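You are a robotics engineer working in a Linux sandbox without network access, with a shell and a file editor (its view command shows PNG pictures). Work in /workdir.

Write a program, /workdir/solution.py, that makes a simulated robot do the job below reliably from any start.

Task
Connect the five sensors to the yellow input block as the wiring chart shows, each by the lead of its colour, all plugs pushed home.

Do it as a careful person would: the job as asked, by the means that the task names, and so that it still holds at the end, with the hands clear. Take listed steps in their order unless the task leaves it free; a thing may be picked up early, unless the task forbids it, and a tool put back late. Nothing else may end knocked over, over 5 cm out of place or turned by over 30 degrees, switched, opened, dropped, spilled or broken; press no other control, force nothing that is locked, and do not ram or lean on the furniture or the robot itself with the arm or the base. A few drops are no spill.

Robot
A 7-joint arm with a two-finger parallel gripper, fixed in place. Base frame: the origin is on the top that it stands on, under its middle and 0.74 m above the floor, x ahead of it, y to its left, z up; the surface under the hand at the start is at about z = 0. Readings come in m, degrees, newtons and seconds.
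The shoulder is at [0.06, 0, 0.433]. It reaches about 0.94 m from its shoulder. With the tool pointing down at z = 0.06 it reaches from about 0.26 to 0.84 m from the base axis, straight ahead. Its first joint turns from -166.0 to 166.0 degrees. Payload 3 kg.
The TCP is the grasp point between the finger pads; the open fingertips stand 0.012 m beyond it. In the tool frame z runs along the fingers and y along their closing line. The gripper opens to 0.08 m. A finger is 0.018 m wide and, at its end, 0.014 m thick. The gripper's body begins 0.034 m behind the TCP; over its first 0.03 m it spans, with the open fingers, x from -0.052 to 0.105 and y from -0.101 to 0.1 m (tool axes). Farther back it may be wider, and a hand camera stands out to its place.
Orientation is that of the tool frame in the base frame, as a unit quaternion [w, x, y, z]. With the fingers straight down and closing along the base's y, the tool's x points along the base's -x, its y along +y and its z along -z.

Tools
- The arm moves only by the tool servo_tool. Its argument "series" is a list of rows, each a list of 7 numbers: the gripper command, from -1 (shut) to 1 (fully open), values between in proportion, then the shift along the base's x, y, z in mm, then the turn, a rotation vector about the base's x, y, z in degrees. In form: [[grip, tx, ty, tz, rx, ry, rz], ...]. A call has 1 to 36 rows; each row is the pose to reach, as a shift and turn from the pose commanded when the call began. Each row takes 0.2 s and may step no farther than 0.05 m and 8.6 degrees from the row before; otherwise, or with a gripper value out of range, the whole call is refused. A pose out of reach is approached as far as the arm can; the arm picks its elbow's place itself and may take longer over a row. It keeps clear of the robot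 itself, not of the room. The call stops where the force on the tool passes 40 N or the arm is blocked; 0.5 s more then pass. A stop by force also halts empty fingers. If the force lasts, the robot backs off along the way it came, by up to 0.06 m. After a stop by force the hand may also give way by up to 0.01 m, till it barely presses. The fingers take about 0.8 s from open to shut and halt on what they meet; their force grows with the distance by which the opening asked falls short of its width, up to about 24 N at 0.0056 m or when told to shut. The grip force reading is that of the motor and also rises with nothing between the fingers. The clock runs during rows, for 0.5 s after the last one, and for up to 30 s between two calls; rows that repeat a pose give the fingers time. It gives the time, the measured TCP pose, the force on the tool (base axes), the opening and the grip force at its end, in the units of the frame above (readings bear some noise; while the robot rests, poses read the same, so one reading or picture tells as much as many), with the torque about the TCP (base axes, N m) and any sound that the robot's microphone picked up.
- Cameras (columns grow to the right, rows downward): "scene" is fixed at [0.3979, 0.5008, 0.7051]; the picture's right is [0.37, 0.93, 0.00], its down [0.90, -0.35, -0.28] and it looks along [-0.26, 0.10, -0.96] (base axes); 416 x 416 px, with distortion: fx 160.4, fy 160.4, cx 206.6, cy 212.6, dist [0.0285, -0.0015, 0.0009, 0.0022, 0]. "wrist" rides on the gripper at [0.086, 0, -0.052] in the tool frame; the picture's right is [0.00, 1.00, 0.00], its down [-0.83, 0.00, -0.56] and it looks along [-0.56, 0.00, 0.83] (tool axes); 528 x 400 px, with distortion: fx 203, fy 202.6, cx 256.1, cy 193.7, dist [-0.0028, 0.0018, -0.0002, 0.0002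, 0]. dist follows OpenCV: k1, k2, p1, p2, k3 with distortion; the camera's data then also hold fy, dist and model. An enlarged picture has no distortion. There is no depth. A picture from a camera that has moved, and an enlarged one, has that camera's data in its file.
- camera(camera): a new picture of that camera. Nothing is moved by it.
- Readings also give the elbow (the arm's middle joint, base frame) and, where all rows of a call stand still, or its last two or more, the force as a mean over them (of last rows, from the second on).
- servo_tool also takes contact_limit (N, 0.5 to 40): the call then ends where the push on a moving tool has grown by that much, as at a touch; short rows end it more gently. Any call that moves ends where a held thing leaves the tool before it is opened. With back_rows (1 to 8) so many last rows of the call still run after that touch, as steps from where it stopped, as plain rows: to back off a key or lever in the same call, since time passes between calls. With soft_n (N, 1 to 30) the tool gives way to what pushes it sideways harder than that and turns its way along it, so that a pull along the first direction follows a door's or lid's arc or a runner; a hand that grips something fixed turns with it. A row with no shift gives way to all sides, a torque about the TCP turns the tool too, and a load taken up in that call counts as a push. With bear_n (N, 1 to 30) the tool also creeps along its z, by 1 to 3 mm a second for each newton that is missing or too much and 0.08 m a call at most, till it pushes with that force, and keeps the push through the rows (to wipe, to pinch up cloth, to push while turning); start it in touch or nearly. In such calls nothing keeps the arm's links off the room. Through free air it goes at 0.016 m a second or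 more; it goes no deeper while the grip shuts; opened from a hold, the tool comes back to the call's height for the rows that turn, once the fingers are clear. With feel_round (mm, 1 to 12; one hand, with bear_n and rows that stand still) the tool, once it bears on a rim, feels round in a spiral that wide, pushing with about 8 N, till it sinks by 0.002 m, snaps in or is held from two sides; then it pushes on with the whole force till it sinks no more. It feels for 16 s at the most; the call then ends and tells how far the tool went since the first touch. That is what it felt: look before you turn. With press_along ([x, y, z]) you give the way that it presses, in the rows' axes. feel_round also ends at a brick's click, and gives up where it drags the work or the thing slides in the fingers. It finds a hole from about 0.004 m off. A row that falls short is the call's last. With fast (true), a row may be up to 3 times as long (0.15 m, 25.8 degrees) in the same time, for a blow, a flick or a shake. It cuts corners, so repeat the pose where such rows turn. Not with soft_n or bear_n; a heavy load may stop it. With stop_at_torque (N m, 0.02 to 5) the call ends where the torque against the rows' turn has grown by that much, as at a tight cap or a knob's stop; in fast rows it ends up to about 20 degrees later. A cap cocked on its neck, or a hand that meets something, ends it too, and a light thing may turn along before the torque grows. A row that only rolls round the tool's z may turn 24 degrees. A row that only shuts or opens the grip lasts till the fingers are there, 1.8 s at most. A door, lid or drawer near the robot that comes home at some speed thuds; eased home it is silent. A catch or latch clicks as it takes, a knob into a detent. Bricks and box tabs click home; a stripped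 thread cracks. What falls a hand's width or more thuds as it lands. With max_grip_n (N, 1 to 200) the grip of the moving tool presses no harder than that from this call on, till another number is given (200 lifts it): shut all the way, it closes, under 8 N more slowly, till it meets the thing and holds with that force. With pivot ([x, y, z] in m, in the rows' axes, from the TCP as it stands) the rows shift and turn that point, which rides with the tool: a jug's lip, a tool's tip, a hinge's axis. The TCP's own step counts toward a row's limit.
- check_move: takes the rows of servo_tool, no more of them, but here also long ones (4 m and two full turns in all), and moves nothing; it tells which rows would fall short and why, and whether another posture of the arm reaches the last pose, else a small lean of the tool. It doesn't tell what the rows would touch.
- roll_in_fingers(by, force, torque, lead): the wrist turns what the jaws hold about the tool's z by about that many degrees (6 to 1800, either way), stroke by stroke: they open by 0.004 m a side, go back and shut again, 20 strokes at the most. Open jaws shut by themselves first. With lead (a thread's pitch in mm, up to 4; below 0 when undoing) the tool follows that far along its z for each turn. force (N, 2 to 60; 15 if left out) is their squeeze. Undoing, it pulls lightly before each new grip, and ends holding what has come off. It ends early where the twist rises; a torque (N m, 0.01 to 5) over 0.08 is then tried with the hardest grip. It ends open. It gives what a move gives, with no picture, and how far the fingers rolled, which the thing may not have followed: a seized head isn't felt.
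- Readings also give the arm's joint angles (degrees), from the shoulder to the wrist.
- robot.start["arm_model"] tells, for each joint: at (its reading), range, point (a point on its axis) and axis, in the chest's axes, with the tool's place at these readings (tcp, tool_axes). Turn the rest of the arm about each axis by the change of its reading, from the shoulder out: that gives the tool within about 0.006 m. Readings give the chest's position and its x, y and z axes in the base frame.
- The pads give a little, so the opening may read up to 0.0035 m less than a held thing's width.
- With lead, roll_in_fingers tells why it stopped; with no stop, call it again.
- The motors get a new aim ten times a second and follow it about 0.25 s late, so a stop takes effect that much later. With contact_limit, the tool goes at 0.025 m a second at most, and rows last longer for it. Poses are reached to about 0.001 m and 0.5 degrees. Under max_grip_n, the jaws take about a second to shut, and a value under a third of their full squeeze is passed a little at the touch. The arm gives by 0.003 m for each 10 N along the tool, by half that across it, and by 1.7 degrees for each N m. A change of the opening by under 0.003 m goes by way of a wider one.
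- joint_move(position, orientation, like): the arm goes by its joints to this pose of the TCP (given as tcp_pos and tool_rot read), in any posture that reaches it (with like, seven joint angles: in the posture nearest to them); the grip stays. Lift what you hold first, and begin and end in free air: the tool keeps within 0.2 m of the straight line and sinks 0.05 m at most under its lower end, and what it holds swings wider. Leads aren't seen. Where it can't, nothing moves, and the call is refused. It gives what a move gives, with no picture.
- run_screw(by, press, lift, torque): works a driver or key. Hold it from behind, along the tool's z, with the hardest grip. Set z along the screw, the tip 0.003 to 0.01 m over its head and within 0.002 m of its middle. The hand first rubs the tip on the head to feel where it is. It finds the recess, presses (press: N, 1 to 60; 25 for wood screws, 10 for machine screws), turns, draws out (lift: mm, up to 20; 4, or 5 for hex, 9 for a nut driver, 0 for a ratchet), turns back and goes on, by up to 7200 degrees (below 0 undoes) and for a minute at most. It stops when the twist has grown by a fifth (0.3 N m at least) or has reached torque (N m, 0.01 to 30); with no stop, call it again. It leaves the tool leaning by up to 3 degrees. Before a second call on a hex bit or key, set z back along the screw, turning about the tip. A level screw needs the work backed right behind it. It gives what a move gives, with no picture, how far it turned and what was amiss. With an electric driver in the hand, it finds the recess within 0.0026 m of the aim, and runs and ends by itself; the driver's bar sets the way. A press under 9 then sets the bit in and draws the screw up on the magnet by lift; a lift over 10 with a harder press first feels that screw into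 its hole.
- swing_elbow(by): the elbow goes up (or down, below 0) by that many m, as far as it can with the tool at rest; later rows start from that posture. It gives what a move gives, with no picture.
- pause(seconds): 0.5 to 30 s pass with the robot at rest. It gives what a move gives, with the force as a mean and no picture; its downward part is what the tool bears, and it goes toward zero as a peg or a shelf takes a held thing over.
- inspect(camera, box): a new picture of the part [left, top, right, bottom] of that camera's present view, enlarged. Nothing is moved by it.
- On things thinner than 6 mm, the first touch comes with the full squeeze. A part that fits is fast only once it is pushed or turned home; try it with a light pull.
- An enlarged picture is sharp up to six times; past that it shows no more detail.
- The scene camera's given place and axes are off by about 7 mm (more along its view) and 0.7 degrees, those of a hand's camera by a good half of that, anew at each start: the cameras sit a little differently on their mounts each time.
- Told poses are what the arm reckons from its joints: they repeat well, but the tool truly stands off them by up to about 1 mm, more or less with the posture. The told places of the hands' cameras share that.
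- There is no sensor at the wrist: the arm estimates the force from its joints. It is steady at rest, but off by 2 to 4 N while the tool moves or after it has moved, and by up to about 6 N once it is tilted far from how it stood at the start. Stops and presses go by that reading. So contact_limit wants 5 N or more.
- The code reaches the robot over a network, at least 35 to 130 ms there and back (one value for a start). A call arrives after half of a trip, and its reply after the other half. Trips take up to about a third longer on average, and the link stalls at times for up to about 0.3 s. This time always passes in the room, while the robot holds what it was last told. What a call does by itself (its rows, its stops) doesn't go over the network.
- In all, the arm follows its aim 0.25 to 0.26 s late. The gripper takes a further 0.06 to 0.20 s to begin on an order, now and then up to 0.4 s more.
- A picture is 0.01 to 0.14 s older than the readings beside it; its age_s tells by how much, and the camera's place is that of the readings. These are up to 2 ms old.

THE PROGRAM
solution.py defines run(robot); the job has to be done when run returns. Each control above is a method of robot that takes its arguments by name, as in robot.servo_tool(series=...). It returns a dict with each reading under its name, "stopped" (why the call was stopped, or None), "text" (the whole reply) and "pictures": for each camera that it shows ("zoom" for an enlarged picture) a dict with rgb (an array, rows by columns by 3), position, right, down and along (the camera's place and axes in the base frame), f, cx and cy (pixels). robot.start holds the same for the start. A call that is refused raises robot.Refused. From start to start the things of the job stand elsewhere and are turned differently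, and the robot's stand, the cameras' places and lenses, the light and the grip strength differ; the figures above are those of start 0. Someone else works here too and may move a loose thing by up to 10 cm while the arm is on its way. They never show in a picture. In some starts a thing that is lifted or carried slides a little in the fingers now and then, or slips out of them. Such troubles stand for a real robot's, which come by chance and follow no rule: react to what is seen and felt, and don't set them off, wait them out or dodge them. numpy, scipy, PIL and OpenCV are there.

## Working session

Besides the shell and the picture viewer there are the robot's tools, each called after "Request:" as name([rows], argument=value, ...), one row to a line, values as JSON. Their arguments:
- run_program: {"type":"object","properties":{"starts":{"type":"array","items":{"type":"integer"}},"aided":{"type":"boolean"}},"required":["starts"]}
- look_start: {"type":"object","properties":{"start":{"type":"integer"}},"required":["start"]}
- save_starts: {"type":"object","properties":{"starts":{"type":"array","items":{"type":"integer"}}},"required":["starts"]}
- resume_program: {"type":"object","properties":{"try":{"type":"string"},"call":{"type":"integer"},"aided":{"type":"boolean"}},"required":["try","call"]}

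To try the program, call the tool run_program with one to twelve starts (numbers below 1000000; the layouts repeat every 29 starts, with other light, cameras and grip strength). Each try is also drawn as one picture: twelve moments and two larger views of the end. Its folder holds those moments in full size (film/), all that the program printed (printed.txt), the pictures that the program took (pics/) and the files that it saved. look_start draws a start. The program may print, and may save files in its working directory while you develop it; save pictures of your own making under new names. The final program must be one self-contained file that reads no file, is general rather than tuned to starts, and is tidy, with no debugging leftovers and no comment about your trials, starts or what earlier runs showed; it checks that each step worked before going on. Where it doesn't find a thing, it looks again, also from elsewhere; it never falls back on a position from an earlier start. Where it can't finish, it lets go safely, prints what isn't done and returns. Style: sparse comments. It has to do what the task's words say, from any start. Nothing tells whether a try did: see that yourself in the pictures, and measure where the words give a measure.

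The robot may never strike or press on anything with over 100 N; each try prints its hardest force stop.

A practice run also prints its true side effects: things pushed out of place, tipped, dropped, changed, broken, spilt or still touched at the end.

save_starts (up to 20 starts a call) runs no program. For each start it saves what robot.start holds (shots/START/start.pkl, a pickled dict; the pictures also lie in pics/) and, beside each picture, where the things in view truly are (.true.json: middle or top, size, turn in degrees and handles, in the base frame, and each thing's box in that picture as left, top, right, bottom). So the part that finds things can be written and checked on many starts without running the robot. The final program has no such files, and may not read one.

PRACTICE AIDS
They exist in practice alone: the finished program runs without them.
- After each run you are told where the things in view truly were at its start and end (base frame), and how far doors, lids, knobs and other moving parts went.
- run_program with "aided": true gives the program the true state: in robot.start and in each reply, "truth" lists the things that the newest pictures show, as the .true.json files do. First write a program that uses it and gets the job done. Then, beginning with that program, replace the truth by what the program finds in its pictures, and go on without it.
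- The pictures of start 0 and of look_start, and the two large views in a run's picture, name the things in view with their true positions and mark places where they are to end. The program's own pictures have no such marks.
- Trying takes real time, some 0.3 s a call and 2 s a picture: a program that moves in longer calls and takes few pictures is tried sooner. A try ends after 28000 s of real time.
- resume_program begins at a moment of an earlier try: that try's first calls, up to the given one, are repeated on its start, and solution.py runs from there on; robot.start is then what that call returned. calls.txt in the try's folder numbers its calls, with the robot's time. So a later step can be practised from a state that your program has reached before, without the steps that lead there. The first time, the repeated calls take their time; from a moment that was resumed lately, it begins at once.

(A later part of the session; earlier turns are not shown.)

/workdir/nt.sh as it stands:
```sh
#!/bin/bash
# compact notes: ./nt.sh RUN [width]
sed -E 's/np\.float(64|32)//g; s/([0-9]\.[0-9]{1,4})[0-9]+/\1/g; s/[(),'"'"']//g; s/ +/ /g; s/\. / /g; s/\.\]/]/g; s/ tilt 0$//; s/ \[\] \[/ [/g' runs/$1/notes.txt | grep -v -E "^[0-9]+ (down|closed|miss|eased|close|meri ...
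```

Request:
run_program(starts=[107,136,58,60,62,93,74,112,82,106,102,75])

```text
start 107: the program ran to its end; ended at 655 s after 505 calls; force stops 0; side effects: none; picture: runs/038_start107/film.png
truly, at the start (base frame, m): red lead middle [0.461, 0.363, 0.002]; yellow lead middle [0.29, 0.161, 0.002]; blue lead middle [0.539, 0.468, 0.002]; white lead middle [0.358, 0.257, 0.005]; white plug middle [0.345, 0.371, 0.006], turned 18.0 degrees; orange lead middle [0.338, 0.252, 0.003]
truly, at the end (base frame, m): red lead middle [0.272, 0.354, 0.025]; red plug middle [0.113, 0.304, 0.045], turned 46.0 degrees; red plug middle [0.321, 0.513, 0.045], turned 45.0 degrees; yellow lead middle [0.301, 0.381, 0.023]; yellow plug middle [0.145, 0.336, 0.045], turned 45.0 degrees; yellow plug middle [0.346, 0.538, 0.045], turned 44.0 degrees; blue lead middle [0.334, 0.428, 0.026]; blue plug middle [0.176, 0.368, 0.045], turned 46.0 degrees; blue plug middle [0.395, 0.587, 0.045], turned 44.0 degrees; white lead middle [0.326, 0.365, 0.022]; white plug middle [0.208, 0.4, 0.045], turned 45.0 degrees; white plug middle [0.297, 0.489, 0.045], turned 46.0 degrees; orange lead middle [0.372, 0.421, 0.024]; orange plug middle [0.24, 0.432, 0.044], turned -151.0 degrees; orange plug middle [0.371, 0.563, 0.045], turned 45.0 degrees; wiring chart middle [0.154, 0.553, 0.145], turned 45.0 degrees
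All five leads are connected and all ten plugs are home.
setbacks [1.5, 6.0, 0.0, 0.0, 0.5]

start 136: the program ran to its end; ended at 482 s after 387 calls; force stops 0; side effects: none; picture: runs/038_start136/film.png
truly, at the start (base frame, m): red lead middle [0.461, 0.363, 0.002]; red plug middle [0.367, 0.431, 0.006], turned 43.0 degrees; red plug middle [0.398, 0.46, 0.006], turned 43.0 degrees; yellow lead middle [0.29, 0.161, 0.002]; yellow plug middle [0.186, 0.211, 0.006], turned 54.0 degrees; yellow plug middle [0.211, 0.245, 0.006], turned 54.0 degrees; blue lead middle [0.54, 0.468, 0.002]; blue plug middle [0.429, 0.501, 0.006], turned 63.0 degrees; blue plug middle [0.448, 0.538, 0.006], turned 63.0 degrees; white lead middle [0.359, 0.257, 0.005]; white plug middle [0.345, 0.371, 0.006], turned 18.0 degrees; orange lead middle [0.338, 0.251, 0.003]
truly, at the end (base frame, m): red lead middle [0.27, 0.354, 0.024]; red plug middle [0.113, 0.305, 0.045], turned 45.0 degrees; red plug middle [0.321, 0.513, 0.045], turned 44.0 degrees; yellow lead middle [0.302, 0.382, 0.023]; yellow plug middle [0.145, 0.336, 0.046], turned 47.0 degrees; yellow plug middle [0.346, 0.538, 0.045], turned 45.0 degrees; blue lead middle [0.335, 0.43, 0.024]; blue plug middle [0.177, 0.368, 0.044], turned 46.0 degrees; blue plug middle [0.396, 0.587, 0.046], turned 44.0 degrees; white lead middle [0.327, 0.366, 0.022]; white plug middle [0.208, 0.4, 0.045], turned 45.0 degrees; white plug middle [0.297, 0.488, 0.045], turned 45.0 degrees; orange lead middle [0.377, 0.424, 0.022]; orange plug middle [0.24, 0.432, 0.045], turned 45.0 degrees; orange plug middle [0.371, 0.563, 0.045], turned 45.0 degrees; wiring chart middle [0.155, 0.553, 0.145], turned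 45.0 degrees
All five leads are connected and all ten plugs are home.
setbacks [0.5, 1.5, 0.0, 0.0, 0.5]

start 58: the program ran to its end; ended at 496 s after 413 calls; force stops 0; side effects: none; picture: runs/038_start58/film.png
truly, at the start (base frame, m): red lead middle [0.414, 0.358, 0.002]; red plug middle [0.341, 0.448, 0.006], turned 29.0 degrees; red plug middle [0.378, 0.468, 0.006], turned 29.0 degrees; yellow lead middle [0.234, 0.184, 0.002]; yellow plug middle [0.136, 0.245, 0.006], turned 48.0 degrees; yellow plug middle [0.164, 0.276, 0.006], turned 48.0 degrees; blue lead middle [0.512, 0.409, 0.002]; blue plug middle [0.43, 0.491, 0.006], turned 34.0 degrees; blue plug middle [0.465, 0.515, 0.006], turned 34.0 degrees; white lead middle [0.352, 0.285, 0.004]; white plug middle [0.289, 0.377, 0.006], turned 22.0 degrees; white plug middle [0.324, 0.402, 0.006], turned 19.0 degrees; orange lead middle [0.337, 0.211, 0.003]; orange plug middle [0.239, 0.285, 0.006], turned 43.0 degrees; orange plug middle [0.281, 0.303, 0.006], turned 49.0 degrees; wiring chart middle [0.162, 0.562, 0.145], turned 46.0 degrees
truly, at the end (base frame, m): red lead middle [0.272, 0.353, 0.028]; red plug middle [0.113, 0.304, 0.045], turned 45.0 degrees; red plug middle [0.321, 0.513, 0.045], turned 45.0 degrees; yellow lead middle [0.302, 0.381, 0.026]; yellow plug middle [0.144, 0.336, 0.045], turned 45.0 degrees; yellow plug middle [0.346, 0.538, 0.045], turned 45.0 degrees; blue lead middle [0.334, 0.43, 0.024]; blue plug middle [0.176, 0.368, 0.045], turned 45.0 degrees; blue plug middle [0.395, 0.587, 0.045], turned 45.0 degrees; white lead middle [0.328, 0.366, 0.027]; white plug middle [0.296, 0.488, 0.045], turned -135.0 degrees; white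 plug middle [0.208, 0.4, 0.045], turned -135.0 degrees; orange lead middle [0.376, 0.424, 0.021]; orange plug middle [0.24, 0.432, 0.045], turned 45.0 degrees; orange plug middle [0.371, 0.563, 0.045], turned 45.0 degrees; wiring chart middle [0.162, 0.562, 0.145], turned 46.0 degrees
All five leads are connected and all ten plugs are home.
setbacks [0.5, 0.0, 2.0, 0.0, 0.5]

start 60: the program ran to its end; ended at 448 s after 348 calls; force stops 0; side effects: none; picture: runs/038_start60/film.png
truly, at the start (base frame, m): red lead middle [0.46, 0.39, 0.002]; red plug middle [0.36, 0.448, 0.006], turned 50.0 degrees; yellow lead middle [0.323, 0.193, 0.002]; yellow plug middle [0.213, 0.227, 0.006], turned 63.0 degrees; blue lead middle [0.541, 0.443, 0.002]; blue plug middle [0.438, 0.496, 0.006], turned 52.0 degrees; blue plug middle [0.464, 0.529, 0.006], turned 52.0 degrees; white lead middle [0.443, 0.304, 0.006]; white plug middle [0.351, 0.368, 0.006], turned -123.0 degrees; white plug middle [0.379, 0.397, 0.006], turned -145.0 degrees; orange lead middle [0.403, 0.265, 0.003]; orange plug middle [0.308, 0.33, 0.006], turned 66.0 degrees
truly, at the end (base frame, m): red lead middle [0.271, 0.355, 0.024]; red plug middle [0.113, 0.304, 0.045], turned 45.0 degrees; red plug middle [0.321, 0.513, 0.045], turned 45.0 degrees; yellow lead middle [0.3, 0.38, 0.023]; yellow plug middle [0.145, 0.336, 0.045], turned 45.0 degrees; yellow plug middle [0.346, 0.537, 0.046], turned 43.0 degrees; blue lead middle [0.333, 0.428, 0.024]; blue plug middle [0.176, 0.368, 0.045], turned 45.0 degrees; blue plug middle [0.396, 0.586, 0.045], turned 43.0 degrees; white lead middle [0.327, 0.366, 0.022]; white plug middle [0.208, 0.4, 0.045], turned 45.0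 degrees; white plug middle [0.297, 0.488, 0.045], turned 45.0 degrees; orange lead middle [0.377, 0.425, 0.022]; orange plug middle [0.24, 0.432, 0.045], turned 45.0 degrees; orange plug middle [0.371, 0.563, 0.046], turned 45.0 degrees; wiring chart middle [0.155, 0.553, 0.145], turned 45.0 degrees
All five leads are connected and all ten plugs are home.
setbacks [0.5, 0.0, 0.0, 0.0, 1.0]

start 62: the program ran to its end; ended at 422 s after 319 calls; force stops 0; side effects: none; picture: runs/038_start62/film.png
truly, at the start (base frame, m): red lead middle [0.647, 0.024, 0.003]; red plug middle [0.628, 0.131, 0.006], turned -6.0 degrees; red plug middle [0.669, 0.145, 0.006], turned 0.0 degrees; yellow lead middle [0.401, 0.037, 0.002]; yellow plug middle [0.317, 0.116, 0.006], turned 36.0 degrees; yellow plug middle [0.351, 0.141, 0.006], turned 36.0 degrees; blue lead middle [0.776, -0.002, 0.002]; blue plug middle [0.756, 0.112, 0.006], turned 0.0 degrees; blue plug middle [0.798, 0.112, 0.006], turned 0.0 degrees; white lead middle [0.599, 0.011, 0.003]; white plug middle [0.554, 0.128, 0.006], turned 13.0 degrees; white plug middle [0.592, 0.115, 0.007], turned 22.0 degrees; orange lead middle [0.525, -0.017, 0.002]; orange plug middle [0.448, 0.07, 0.006], turned 31.0 degrees; orange plug middle [0.484, 0.091, 0.006], turned 31.0 degrees; wiring chart middle [0.618, 0.334, 0.145], turned -1.0 degrees
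truly, at the end (base frame, m): red lead middle [0.493, 0.108, 0.025]; red plug middle [0.345, 0.186, 0.045], turned 0.0 degrees; red plug middle [0.64, 0.186, 0.045], turned 0.0 degrees; yellow lead middle [0.532, 0.106, 0.023]; yellow plug middle [0.39, 0.186, 0.045], turned 0.0 degrees; yellow plug middle [0.675, 0.186, 0.045], turned 0.0 degrees; blue lead middle [0.59, 0.118, 0.025]; blue plug middle [0.435, 0.186, 0.045], turned 0.0 degrees; blue plug middle [0.745, 0.186, 0.045], turned 0.0 degrees; white lead middle [0.545, 0.077, 0.022]; white plug middle [0.48, 0.186, 0.045], turned 0.0 degrees; white plug middle [0.605, 0.186, 0.045], turned 0.0 degrees; orange lead middle [0.617, 0.085, 0.02]; orange plug middle [0.525, 0.186, 0.045], turned 0.0 degrees; orange plug middle [0.71, 0.186, 0.045], turned 0.0 degrees; wiring chart middle [0.618, 0.334, 0.145], turned -1.0 degrees
All five leads are connected and all ten plugs are home.
setbacks [0.5, 0.0, 0.0, 0.0, 0.5]

start 93: the program ran to its end; ended at 445 s after 354 calls; force stops 0; side effects: none; picture: runs/038_start93/film.png
truly, at the start (base frame, m): red lead middle [0.624, -0.041, 0.002]; red plug middle [0.568, 0.061, 0.006], turned 18.0 degrees; red plug middle [0.608, 0.074, 0.006], turned 18.0 degrees; yellow lead middle [0.337, -0.121, 0.002]; yellow plug middle [0.33, -0.005, 0.006], turned -7.0 degrees; yellow plug middle [0.395, -0.016, 0.006], turned -19.0 degrees; blue lead middle [0.727, -0.067, 0.002]; blue plug middle [0.673, 0.035, 0.006], turned 18.0 degrees; blue plug middle [0.713, 0.048, 0.006], turned 18.0 degrees; white lead middle [0.44, -0.069, 0.003]; white plug middle [0.47, 0.036, 0.006], turned -29.0 degrees; white plug middle [0.509, 0.029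, 0.006], turned -28.0 degrees; orange lead middle [0.387, -0.029, 0.004]; orange plug middle [0.375, 0.087, 0.006], turned -4.0 degrees; orange plug middle [0.416, 0.082, 0.006], turned -6.0 degrees; wiring chart middle [0.5, 0.282, 0.145], turned 0.0 degrees
truly, at the end (base frame, m): red lead middle [0.443, 0.06, 0.022]; red plug middle [0.295, 0.136, 0.045], turned 0.0 degrees; red plug middle [0.59, 0.136, 0.045], turned 0.0 degrees; yellow lead middle [0.482, 0.057, 0.024]; yellow plug middle [0.34, 0.136, 0.045], turned 0.0 degrees; yellow plug middle [0.625, 0.136, 0.045], turned 0.0 degrees; blue lead middle [0.54, 0.066, 0.028]; blue plug middle [0.385, 0.136, 0.045], turned 0.0 degrees; blue plug middle [0.695, 0.136, 0.045], turned 0.0 degrees; white lead middle [0.49, 0.028, 0.021]; white plug middle [0.43, 0.136, 0.045], turned 0.0 degrees; white plug middle [0.555, 0.136, 0.045], turned 0.0 degrees; orange lead middle [0.565, 0.034, 0.028]; orange plug middle [0.66, 0.136, 0.045], turned 180.0 degrees; orange plug middle [0.475, 0.136, 0.045], turned -180.0 degrees; wiring chart middle [0.5, 0.282, 0.145], turned 0.0 degrees
All five leads are connected and all ten plugs are home.
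setbacks [0.0, 1.0, 0.0, 0.0, 0.5]

start 74: the program ran to its end; ended at 486 s after 370 calls; force stops 0; side effects: none; picture: runs/038_start74/film.png
truly, at the start (base frame, m): red lead middle [0.429, 0.384, 0.003]; red plug middle [0.349, 0.469, 0.006], turned 36.0 degrees; red plug middle [0.38, 0.488, 0.006], turned 32.0 degrees; yellow lead middle [0.359, 0.154, 0.001]; yellow plug middle [0.278, 0.237, 0.007], turned 33.0 degrees; yellow plug middle [0.316, 0.261, 0.006], turned 33.0 degrees; blue lead middle [0.556, 0.509, 0.002]; blue plug middle [0.445, 0.541, 0.006], turned 64.0 degrees; blue plug middle [0.464, 0.579, 0.006], turned 64.0 degrees; white lead middle [0.414, 0.338, 0.003]; white plug middle [0.308, 0.389, 0.006], turned 60.0 degrees; white plug middle [0.33, 0.413, 0.006], turned 54.0 degrees; orange lead middle [0.265, 0.241, 0.002]; orange plug middle [0.196, 0.334, 0.006], turned 26.0 degrees; orange plug middle [0.234, 0.352, 0.006], turned 26.0 degrees; wiring chart middle [0.155, 0.553, 0.145], turned 45.0 degrees
truly, at the end (base frame, m): red lead middle [0.271, 0.354, 0.023]; red plug middle [0.113, 0.304, 0.045], turned 45.0 degrees; red plug middle [0.321, 0.513, 0.045], turned 45.0 degrees; yellow lead middle [0.3, 0.38, 0.022]; yellow plug middle [0.145, 0.337, 0.045], turned 46.0 degrees; yellow plug middle [0.346, 0.537, 0.045], turned 43.0 degrees; blue lead middle [0.332, 0.43, 0.022]; blue plug middle [0.176, 0.368, 0.045], turned 45.0 degrees; blue plug middle [0.395, 0.587, 0.045], turned 44.0 degrees; white lead middle [0.327, 0.366, 0.02]; white plug middle [0.208, 0.4, 0.044], turned 45.0 degrees; white plug middle [0.297, 0.488, 0.045], turned 45.0 degrees; orange lead middle [0.378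, 0.425, 0.023]; orange plug middle [0.24, 0.432, 0.045], turned 45.0 degrees; orange plug middle [0.371, 0.563, 0.045], turned 45.0 degrees; wiring chart middle [0.155, 0.553, 0.145], turned 45.0 degrees
All five leads are connected and all ten plugs are home.
setbacks [0.5, 1.5, 0.0, 0.0, 0.5]

start 112: the program ran to its end; ended at 444 s after 356 calls; force stops 0; side effects: none; picture: runs/038_start112/film.png
truly, at the start (base frame, m): red lead middle [0.533, -0.08, 0.002]; red plug middle [0.561, 0.033, 0.006], turned -25.0 degrees; red plug middle [0.6, 0.015, 0.006], turned -25.0 degrees; yellow lead middle [0.295, -0.117, 0.002]; yellow plug middle [0.315, -0.003, 0.006], turned -21.0 degrees; yellow plug middle [0.354, -0.018, 0.006], turned -21.0 degrees; blue lead middle [0.647, -0.055, 0.002]; blue plug middle [0.691, 0.052, 0.006], turned -33.0 degrees; blue plug middle [0.726, 0.029, 0.006], turned -33.0 degrees; white lead middle [0.456, -0.116, 0.003]; white plug middle [0.483, -0.004, 0.006], turned -19.0 degrees; white plug middle [0.514, -0.016, 0.006], turned -22.0 degrees; orange lead middle [0.411, -0.09, 0.004]; orange plug middle [0.397, 0.022, 0.006], turned 1.0 degrees; orange plug middle [0.431, 0.024, 0.006], turned -1.0 degrees; wiring chart middle [0.485, 0.232, 0.145], turned 1.0 degrees
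truly, at the end (base frame, m): red lead middle [0.442, 0.01, 0.022]; red plug middle [0.295, 0.086, 0.045], turned 0.0 degrees; red plug middle [0.59, 0.086, 0.045], turned 0.0 degrees; yellow lead middle [0.482, 0.007, 0.023]; yellow plug middle [0.34, 0.086, 0.045], turned 0.0 degrees; yellow plug middle [0.625, 0.086, 0.045], turned -1.0 degrees; blue lead middle [0.54, 0.016, 0.028]; blue plug middle [0.385, 0.086, 0.045], turned 0.0 degrees; blue plug middle [0.695, 0.086, 0.045], turned 0.0 degrees; white lead middle [0.49, -0.022, 0.021]; white plug middle [0.43, 0.086, 0.045], turned 0.0 degrees; white plug middle [0.555, 0.086, 0.045], turned 0.0 degrees; orange lead middle [0.566, -0.017, 0.024]; orange plug middle [0.475, 0.086, 0.045], turned 0.0 degrees; orange plug middle [0.66, 0.086, 0.045], turned 0.0 degrees; wiring chart middle [0.485, 0.232, 0.145], turned 1.0 degrees
All five leads are connected and all ten plugs are home.
setbacks [0.0, 0.5, 0.0, 0.5, 0.5]

start 82: the program ran to its end; ended at 417 s after 322 calls; force stops 0; side effects: none; picture: runs/038_start82/film.png
truly, at the start (base frame, m): red lead middle [0.599, 0.019, 0.004]; red plug middle [0.568, 0.127, 0.006], turned 7.0 degrees; red plug middle [0.604, 0.137, 0.006], turned 6.0 degrees; yellow lead middle [0.376, -0.104, 0.001]; yellow plug middle [0.324, 0.001, 0.006], turned 19.0 degrees; yellow plug middle [0.364, 0.008, 0.006], turned 16.0 degrees; blue lead middle [0.721, -0.015, 0.002]; blue plug middle [0.679, 0.093, 0.006], turned 11.0 degrees; blue plug middle [0.72, 0.101, 0.006], turned 11.0 degrees; white lead middle [0.546, 0.006, 0.002]; white plug middle [0.477, 0.099, 0.006], turned 27.0 degrees; white plug middle [0.515, 0.117, 0.006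], turned 21.0 degrees; orange lead middle [0.415, -0.03, 0.002]; orange plug middle [0.396, 0.083, 0.006], turned 1.0 degrees; orange plug middle [0.439, 0.085, 0.006], turned -2.0 degrees
truly, at the end (base frame, m): red lead middle [0.443, 0.108, 0.026]; red plug middle [0.295, 0.186, 0.045], turned 0.0 degrees; red plug middle [0.59, 0.186, 0.045], turned 0.0 degrees; yellow lead middle [0.482, 0.107, 0.023]; yellow plug middle [0.34, 0.186, 0.045], turned 0.0 degrees; yellow plug middle [0.625, 0.186, 0.045], turned 0.0 degrees; blue lead middle [0.54, 0.118, 0.024]; blue plug middle [0.385, 0.186, 0.045], turned 0.0 degrees; blue plug middle [0.695, 0.186, 0.045], turned 0.0 degrees; white lead middle [0.49, 0.077, 0.022]; white plug middle [0.43, 0.186, 0.045], turned 0.0 degrees; white plug middle [0.555, 0.186, 0.045], turned 0.0 degrees; orange lead middle [0.568, 0.084, 0.021]; orange plug middle [0.475, 0.186, 0.045], turned 0.0 degrees; orange plug middle [0.66, 0.186, 0.045], turned 0.0 degrees; wiring chart middle [0.508, 0.334, 0.145], turned 1.0 degrees
All five leads are connected and all ten plugs are home.
setbacks [0.5, 0.0, 0.0, 0.0, 0.5]

start 106: the program ran to its end; ended at 625 s after 500 calls; force stops 0; side effects: none; picture: runs/038_start106/film.png
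truly, at the start (base frame, m): red lead middle [0.53, -0.025, 0.005]; red plug middle [0.492, 0.078, 0.007], turned -155.0 degrees; red plug middle [0.525, 0.09, 0.006], turned 180.0 degrees; yellow lead middle [0.348, -0.011, 0.004]; blue lead middle [0.614, 0.011, 0.002]; blue plug middle [0.619, 0.126, 0.006], turned -13.0 degrees; blue plug middle [0.66, 0.117, 0.006], turned -13.0 degrees; white lead middle [0.456, 0.013, 0.002]; white plug middle [0.428, 0.126, 0.006], turned 3.0 degrees; white plug middle [0.47, 0.128, 0.006], turned 3.0 degrees; orange lead middle [0.347, -0.03, 0.005]; orange plug middle [0.355, 0.085, 0.007], turned -15.0 degrees; orange plug middle [0.397, 0.074, 0.006], turned -13.0 degrees; wiring chart middle [0.45, 0.332, 0.145], turned 0.0 degrees
truly, at the end (base frame, m): red lead middle [0.529, -0.025, 0.004]; red plug middle [0.491, 0.078, 0.007], turned -154.0 degrees; red plug middle [0.526, 0.09, 0.006], turned 178.0 degrees; yellow lead middle [0.6, 0.02, 0.013]; yellow plug middle [0.575, 0.185, 0.044], turned 0.0 degrees; yellow plug middle [0.752, -0.05, 0.006], turned -97.0 degrees; blue lead middle [0.489, 0.116, 0.028]; blue plug middle [0.335, 0.186, 0.045], turned 0.0 degrees; blue plug middle [0.645, 0.186, 0.045], turned -1.0 degrees; white lead middle [0.456, 0.013, 0.002]; white plug middle [0.429, 0.126, 0.006], turned 4.0 degrees; white plug middle [0.47, 0.128, 0.006], turned 3.0 degrees; orange lead middle [0.516, 0.083, 0.024]; orange plug middle [0.425, 0.186, 0.046], turned 0.0 degrees; orange plug middle [0.61, 0.186, 0.045], turned 0.0 degrees; wiring chart middle [0.45, 0.332, 0.145], turned 0.0 degrees
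Not done: the red lead is not home in sensor 1 from the left.
Not done: the red lead is not home in input 2 from the left.
Not done: the yellow lead is not home in sensor 2 from the left.
Not done: the white lead is not home in sensor 4 from the left.
Not done: the white lead is not home in input 1 from the left.
setbacks [1.5, 0.0, 17.0, 0.0, 0.0]

start 102: the program ran to its end; ended at 461 s after 354 calls; force stops 0; side effects: none; picture: runs/038_start102/film.png
truly, at the start (base frame, m): red lead middle [0.528, -0.011, 0.002]; red plug middle [0.503, 0.102, 0.006], turned 2.0 degrees; red plug middle [0.545, 0.104, 0.006], turned 2.0 degrees; yellow lead middle [0.294, -0.026, 0.002]; yellow plug middle [0.248, 0.08, 0.006], turned 13.0 degrees; yellow plug middle [0.289, 0.09, 0.006], turned 13.0 degrees; blue lead middle [0.759, 0.005, 0.002]; blue plug middle [0.687, 0.095, 0.006], turned 29.0 degrees; blue plug middle [0.723, 0.115, 0.006], turned 29.0 degrees; white lead middle [0.468, -0.072, 0.002]; white plug middle [0.426, 0.037, 0.006], turned 10.0 degrees; white plug middle [0.468, 0.044, 0.006], turned 10.0 degrees; orange lead middle [0.397, -0.053, 0.002]; orange plug middle [0.34, 0.047, 0.006], turned 19.0 degrees; orange plug middle [0.379, 0.061, 0.006], turned 19.0 degrees; wiring chart middle [0.45, 0.282, 0.145], turned 0.0 degrees
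truly, at the end (base frame, m): red lead middle [0.392, 0.066, 0.029]; red plug middle [0.54, 0.136, 0.045], turned 0.0 degrees; red plug middle [0.245, 0.135, 0.046], turned 0.0 degrees; yellow lead middle [0.433, 0.057, 0.022]; yellow plug middle [0.29, 0.136, 0.045], turned 0.0 degrees; yellow plug middle [0.575, 0.136, 0.045], turned 0.0 degrees; blue lead middle [0.49, 0.069, 0.023]; blue plug middle [0.335, 0.136, 0.045], turned 0.0 degrees; blue plug middle [0.645, 0.136, 0.045], turned 0.0 degrees; white lead middle [0.448, 0.028, 0.027]; white plug middle [0.505, 0.136, 0.045], turned -179.0 degrees; white plug middle [0.38, 0.136, 0.045], turned 0.0 degrees; orange lead middle [0.517, 0.034, 0.021]; orange plug middle [0.425, 0.136, 0.045], turned 0.0 degrees; orange plug middle [0.61, 0.136, 0.045], turned 0.0 degrees; wiring chart middle [0.45, 0.282, 0.145], turned 0.0 degrees
All five leads are connected and all ten plugs are home.
setbacks [0.5, 0.5, 0.0, 0.0, 0.5]

start 75: the program ran to its end; ended at 424 s after 320 calls; force stops 0; side effects: none; picture: runs/038_start75/film.png
truly, at the start (base frame, m): red lead middle [0.651, -0.068, 0.002]; red plug middle [0.61, 0.041, 0.006], turned 12.0 degrees; red plug middle [0.65, 0.048, 0.006], turned 9.0 degrees; yellow lead middle [0.357, -0.072, 0.002]; blue lead middle [0.696, -0.028, 0.004]; blue plug middle [0.724, 0.083, 0.006], turned -23.0 degrees; blue plug middle [0.756, 0.07, 0.006], turned -25.0 degrees; white lead middle [0.558, -0.085, 0.002]; white plug middle [0.532, 0.028, 0.006], turned 2.0 degrees; white plug middle [0.574, 0.03, 0.006], turned 2.0 degrees; orange lead middle [0.407, -0.083, 0.004]; orange plug middle [0.428, 0.03, 0.006], turned -17.0 degrees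; orange plug middle [0.464, 0.016, 0.006], turned -20.0 degrees; wiring chart middle [0.55, 0.282, 0.145], turned 0.0 degrees
truly, at the end (base frame, m): red lead middle [0.493, 0.058, 0.027]; red plug middle [0.345, 0.136, 0.045], turned 0.0 degrees; red plug middle [0.64, 0.136, 0.045], turned 0.0 degrees; yellow lead middle [0.533, 0.056, 0.025]; yellow plug middle [0.39, 0.136, 0.045], turned 0.0 degrees; yellow plug middle [0.675, 0.136, 0.045], turned 0.0 degrees; blue lead middle [0.589, 0.068, 0.025]; blue plug middle [0.435, 0.136, 0.045], turned 0.0 degrees; blue plug middle [0.745, 0.136, 0.045], turned -1.0 degrees; white lead middle [0.541, 0.027, 0.023]; white plug middle [0.48, 0.136, 0.045], turned 0.0 degrees; white plug middle [0.605, 0.136, 0.045], turned 0.0 degrees; orange lead middle [0.616, 0.034, 0.021]; orange plug middle [0.525, 0.136, 0.045], turned 0.0 degrees; orange plug middle [0.71, 0.136, 0.045], turned 0.0 degrees; wiring chart middle [0.55, 0.282, 0.145], turned 0.0 degrees
All five leads are connected and all ten plugs are home.
setbacks [0.5, 0.0, 0.0, 0.0, 0.5]
```

```bash
cd /workdir && ls && wc -l src/*.py && ./nt.sh 038_start106 200 | head -230
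```

```text
build.sh
calls.py
chartmove.py
draw.py
explib.py
lk.py
looks.py
nt.sh
old
pics
replay.py
res.py
runs
sheet.py
shots
solution.py
src
start0
tmp
top.py
tri.py
  270 src/a_base.py
  203 src/b_rig.py
  116 src/c_chart.py
  251 src/d_leads.py
   32 src/dev.py
  179 src/e_grasp.py
  586 src/f_job.py
    9 src/z_collect.py
 1646 total
25 look [r [60 108 0 27 120 25] o [-68 125 -12 -110 113 -16] y [-168 105 39 -203 130 32] b [155 72 -13 196 81 -14] w [-37 72 2 5 69 4]]
26 pick blue [155 72] -13 turn 0 gap 0.00 tilt 0 roll 0
29 regrasp turn 0 gap 0.00 tilt 0 roll 0
32 hang [189 140] spot [154 155] socket 2 side 1
52 look [r [60 109 -1 27 121 25] o [-68 125 -11 -110 113 -15] y [-168 105 39 -203 130 32] b [2] [160 163 -84] w [5 69 3 -37 72 3]]
53 pick blue [160 163] -84 turn 0 gap 0.00 tilt 0 roll 0
56 regrasp turn 0 gap 0.00 tilt 0 roll 0
76 look [r [60 109 -2 27 121 25] o [-68 125 -12 -110 113 -16] y [-168 105 39 -203 130 32] w [5 69 3 -37 71 3]]
77 pick orange [-110 113] -16 turn 0 gap 0.00 tilt 0 roll 0
80 regrasp turn 0 gap 0.00 tilt 0 roll 0
83 hang [-73 150] spot [214 190] socket 4 side 1
104 look [r [61 108 -2 27 120 26] o [4] [214 189 -84] y [-201 130 63 -193 95 66] w [5 69 4]]
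105 pick orange [214 189] -84 turn 0 gap 0.00 tilt 0 roll 0
108 regrasp turn 0 gap 0.00 tilt 0 roll 0
128 look [r [60 109 -2 27 121 26] y [-202 130 63 -193 95 66] w [5 69 3]]
129 pick yellow [-202 130] 63 turn 0 gap 0.00 tilt -15 roll 0
133 flipped False
137 regrasp turn 0 gap 0.00 tilt -15 roll 0
140 hang [-169 140] spot [314 220] socket 7 side 1
163 look [r [60 109 -1 27 121 27] y [7] [289 249 -97] w [5 69 3]]
164 pick yellow [289 249] -97 turn 0 gap 0.00 tilt 0 roll 0
167 regrasp turn 0 gap 0.00 tilt 0 roll 0
169 not grasped 0.023 1.7
178 look [r [61 109 -2 27 121 27] y [7] [289 249 -97] w [6 69 4]]
179 pick yellow [289 249] -97 turn 0 gap 0.00 tilt 0 roll 0
182 regrasp turn 0 gap 0.00 tilt 0 roll 0
184 not grasped 0.023 2.1
193 look [r [60 108 -1 26 121 27] y [7] [289 249 -97] w [5 69 3]]
194 drag yellow index 6 [235 241] -100 to [234 211] lift 0.0 merit 15.1
198 not grasped 0.015 1.9
207 look [r [60 109 -1 26 121 26] y [7] [289 249 -97] w [5 69 3]]
208 pick yellow [289 249] -97 turn 0 gap 0.00 tilt 0 roll 0
211 regrasp turn 0 gap 0.00 tilt 0 roll 0
213 not grasped 0.023 2.0
222 look [r [61 108 -2 27 121 27] y [7] [289 249 -97] w [6 69 4]]
223 pick yellow [289 249] -97 turn 0 gap 0.00 tilt 0 roll 0
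226 regrasp turn 0 gap 0.00 tilt 0 roll 0
228 not grasped 0.023 1.5
237 look [r [60 109 -1 26 121 26] y [7] [289 249 -97] w [5 69 3]]
238 drag yellow index 4 [245 244] 80 to [244 214] lift 0.0 merit 15.4
242 not grasped 0.015 2.1
251 look [r [60 109 -1 26 121 27] y [7] [289 249 -97] w [5 69 3]]
252 pick yellow [289 249] -97 turn 0 gap 0.00 tilt 0 roll 0
255 regrasp turn 0 gap 0.00 tilt 0 roll 0
257 not grasped 0.023 2.3
266 look [r [60 109 -1 26 121 26] y [7] [289 249 -97] w [5 70 3]]
267 pick yellow [289 249] -97 turn 0 gap 0.00 tilt 0 roll 0
270 regrasp turn 0 gap 0.00 tilt 0 roll 0
272 not grasped 0.023 2.2
281 look [r [61 109 -2 27 121 27] y [7] [289 249 -97] w [5 69 4]]
282 drag yellow index 18 [177 231] 85 to [177 201] lift 0.1 merit 13.7
286 not grasped 0.015 1.7
295 look [r [60 108 -1 26 121 26] y [7] [289 249 -97] w [5 69 3]]
296 pick yellow [289 249] -97 turn 0 gap 0.00 tilt 0 roll 0
299 regrasp turn 0 gap 0.00 tilt 0 roll 0
301 not grasped 0.023 2.3
310 look [r [60 108 -1 26 121 26] y [7] [289 249 -97] w [5 69 3]]
311 pick yellow [289 249] -97 turn 0 gap 0.00 tilt 0 roll 0
314 regrasp turn 0 gap 0.00 tilt 0 roll 0
316 not grasped 0.023 1.8
325 look [r [60 108 -1 26 121 26] y [7] [289 249 -97] w [5 69 3]]
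326 drag yellow index 18 [177 231] 83 to [176 201] lift 0.1 merit 13.7
330 not grasped 0.012 1.5
339 look [r [60 108 -2 26 121 26] y [7] [289 249 -97] w [5 69 3]]
340 pick yellow [289 249] -97 turn 0 gap 0.00 tilt 0 roll 0
343 regrasp turn 0 gap 0.00 tilt 0 roll 0
345 not grasped 0.023 2.0
354 look [r [60 109 -1 26 121 27] y [7] [289 249 -97] w [5 69 4]]
355 pick yellow [289 249] -97 turn 0 gap 0.00 tilt 0 roll 0
358 regrasp turn 0 gap 0.00 tilt 0 roll 0
360 not grasped 0.023 2.3
369 look [r [60 109 -1 26 121 26] y [7] [289 249 -97] w [5 69 3]]
370 drag yellow index 28 [127 230] 90 to [125 200] lift 0.1 merit 12.4
374 not grasped 0.012 1.9
383 look [r [60 108 -2 26 121 27] y [7] [289 249 -97] w [5 69 3]]
384 pick yellow [289 249] -97 turn 0 gap 0.00 tilt 0 roll 0
387 regrasp turn 0 gap 0.00 tilt 0 roll 0
389 not grasped 0.023 1.8
398 look [r [60 109 -1 26 121 27] y [7] [289 249 -97] w [5 69 3]]
399 pick yellow [289 249] -97 turn 0 gap 0.00 tilt 0 roll 0
402 regrasp turn 0 gap 0.00 tilt 0 roll 0
404 not grasped 0.023 2.0
413 look [r [61 108 -2 27 121 26] y [7] [289 249 -97] w [6 69 4]]
414 drag red index 40 [ 84 300] -50 to [ 97 404] lift 0.0 merit 7.9
418 not grasped 0.015 2.2
427 look [r [26 121 26 60 108 -2] y [7] [289 249 -97] w [5 69 3]]
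428 drag red index 24 [ 85 251] 9 to [135 360] lift 0.0 merit 7.9
432 not grasped 0.015 2.0
441 look [r [60 108 -1 26 121 26] y [7] [289 249 -97] w [5 69 3]]
442 drag yellow index 12 [206 237] 79 to [205 192] lift 0.1 merit 14.2
446 not grasped 0.015 1.7
455 look [r [60 109 -1 27 121 27] y [7] [289 249 -97] w [5 69 3]]
456 pick yellow [289 249] -97 turn 0 gap 0.00 tilt 0 roll 0
459 regrasp turn 0 gap 0.00 tilt 0 roll 0
461 not grasped 0.023 2.0
470 look [r [60 109 -2 27 121 26] y [7] [289 249 -97] w [5 69 3]]
471 pick yellow [289 249] -97 turn 0 gap 0.00 tilt 0 roll 0
474 regrasp turn 0 gap 0.00 tilt 0 roll 0
476 not grasped 0.023 1.9
485 look [r [60 108 -2 26 121 26] y [7] [289 249 -98] w [5 69 3]]
486 drag red index 28 [ 89 270] 10 to [135 381] lift 0.0 merit 8.0
490 not grasped 0.015 2.5
499 look [r [60 108 -2 26 121 27] y [7] [289 249 -97] w [5 69 3]]
```

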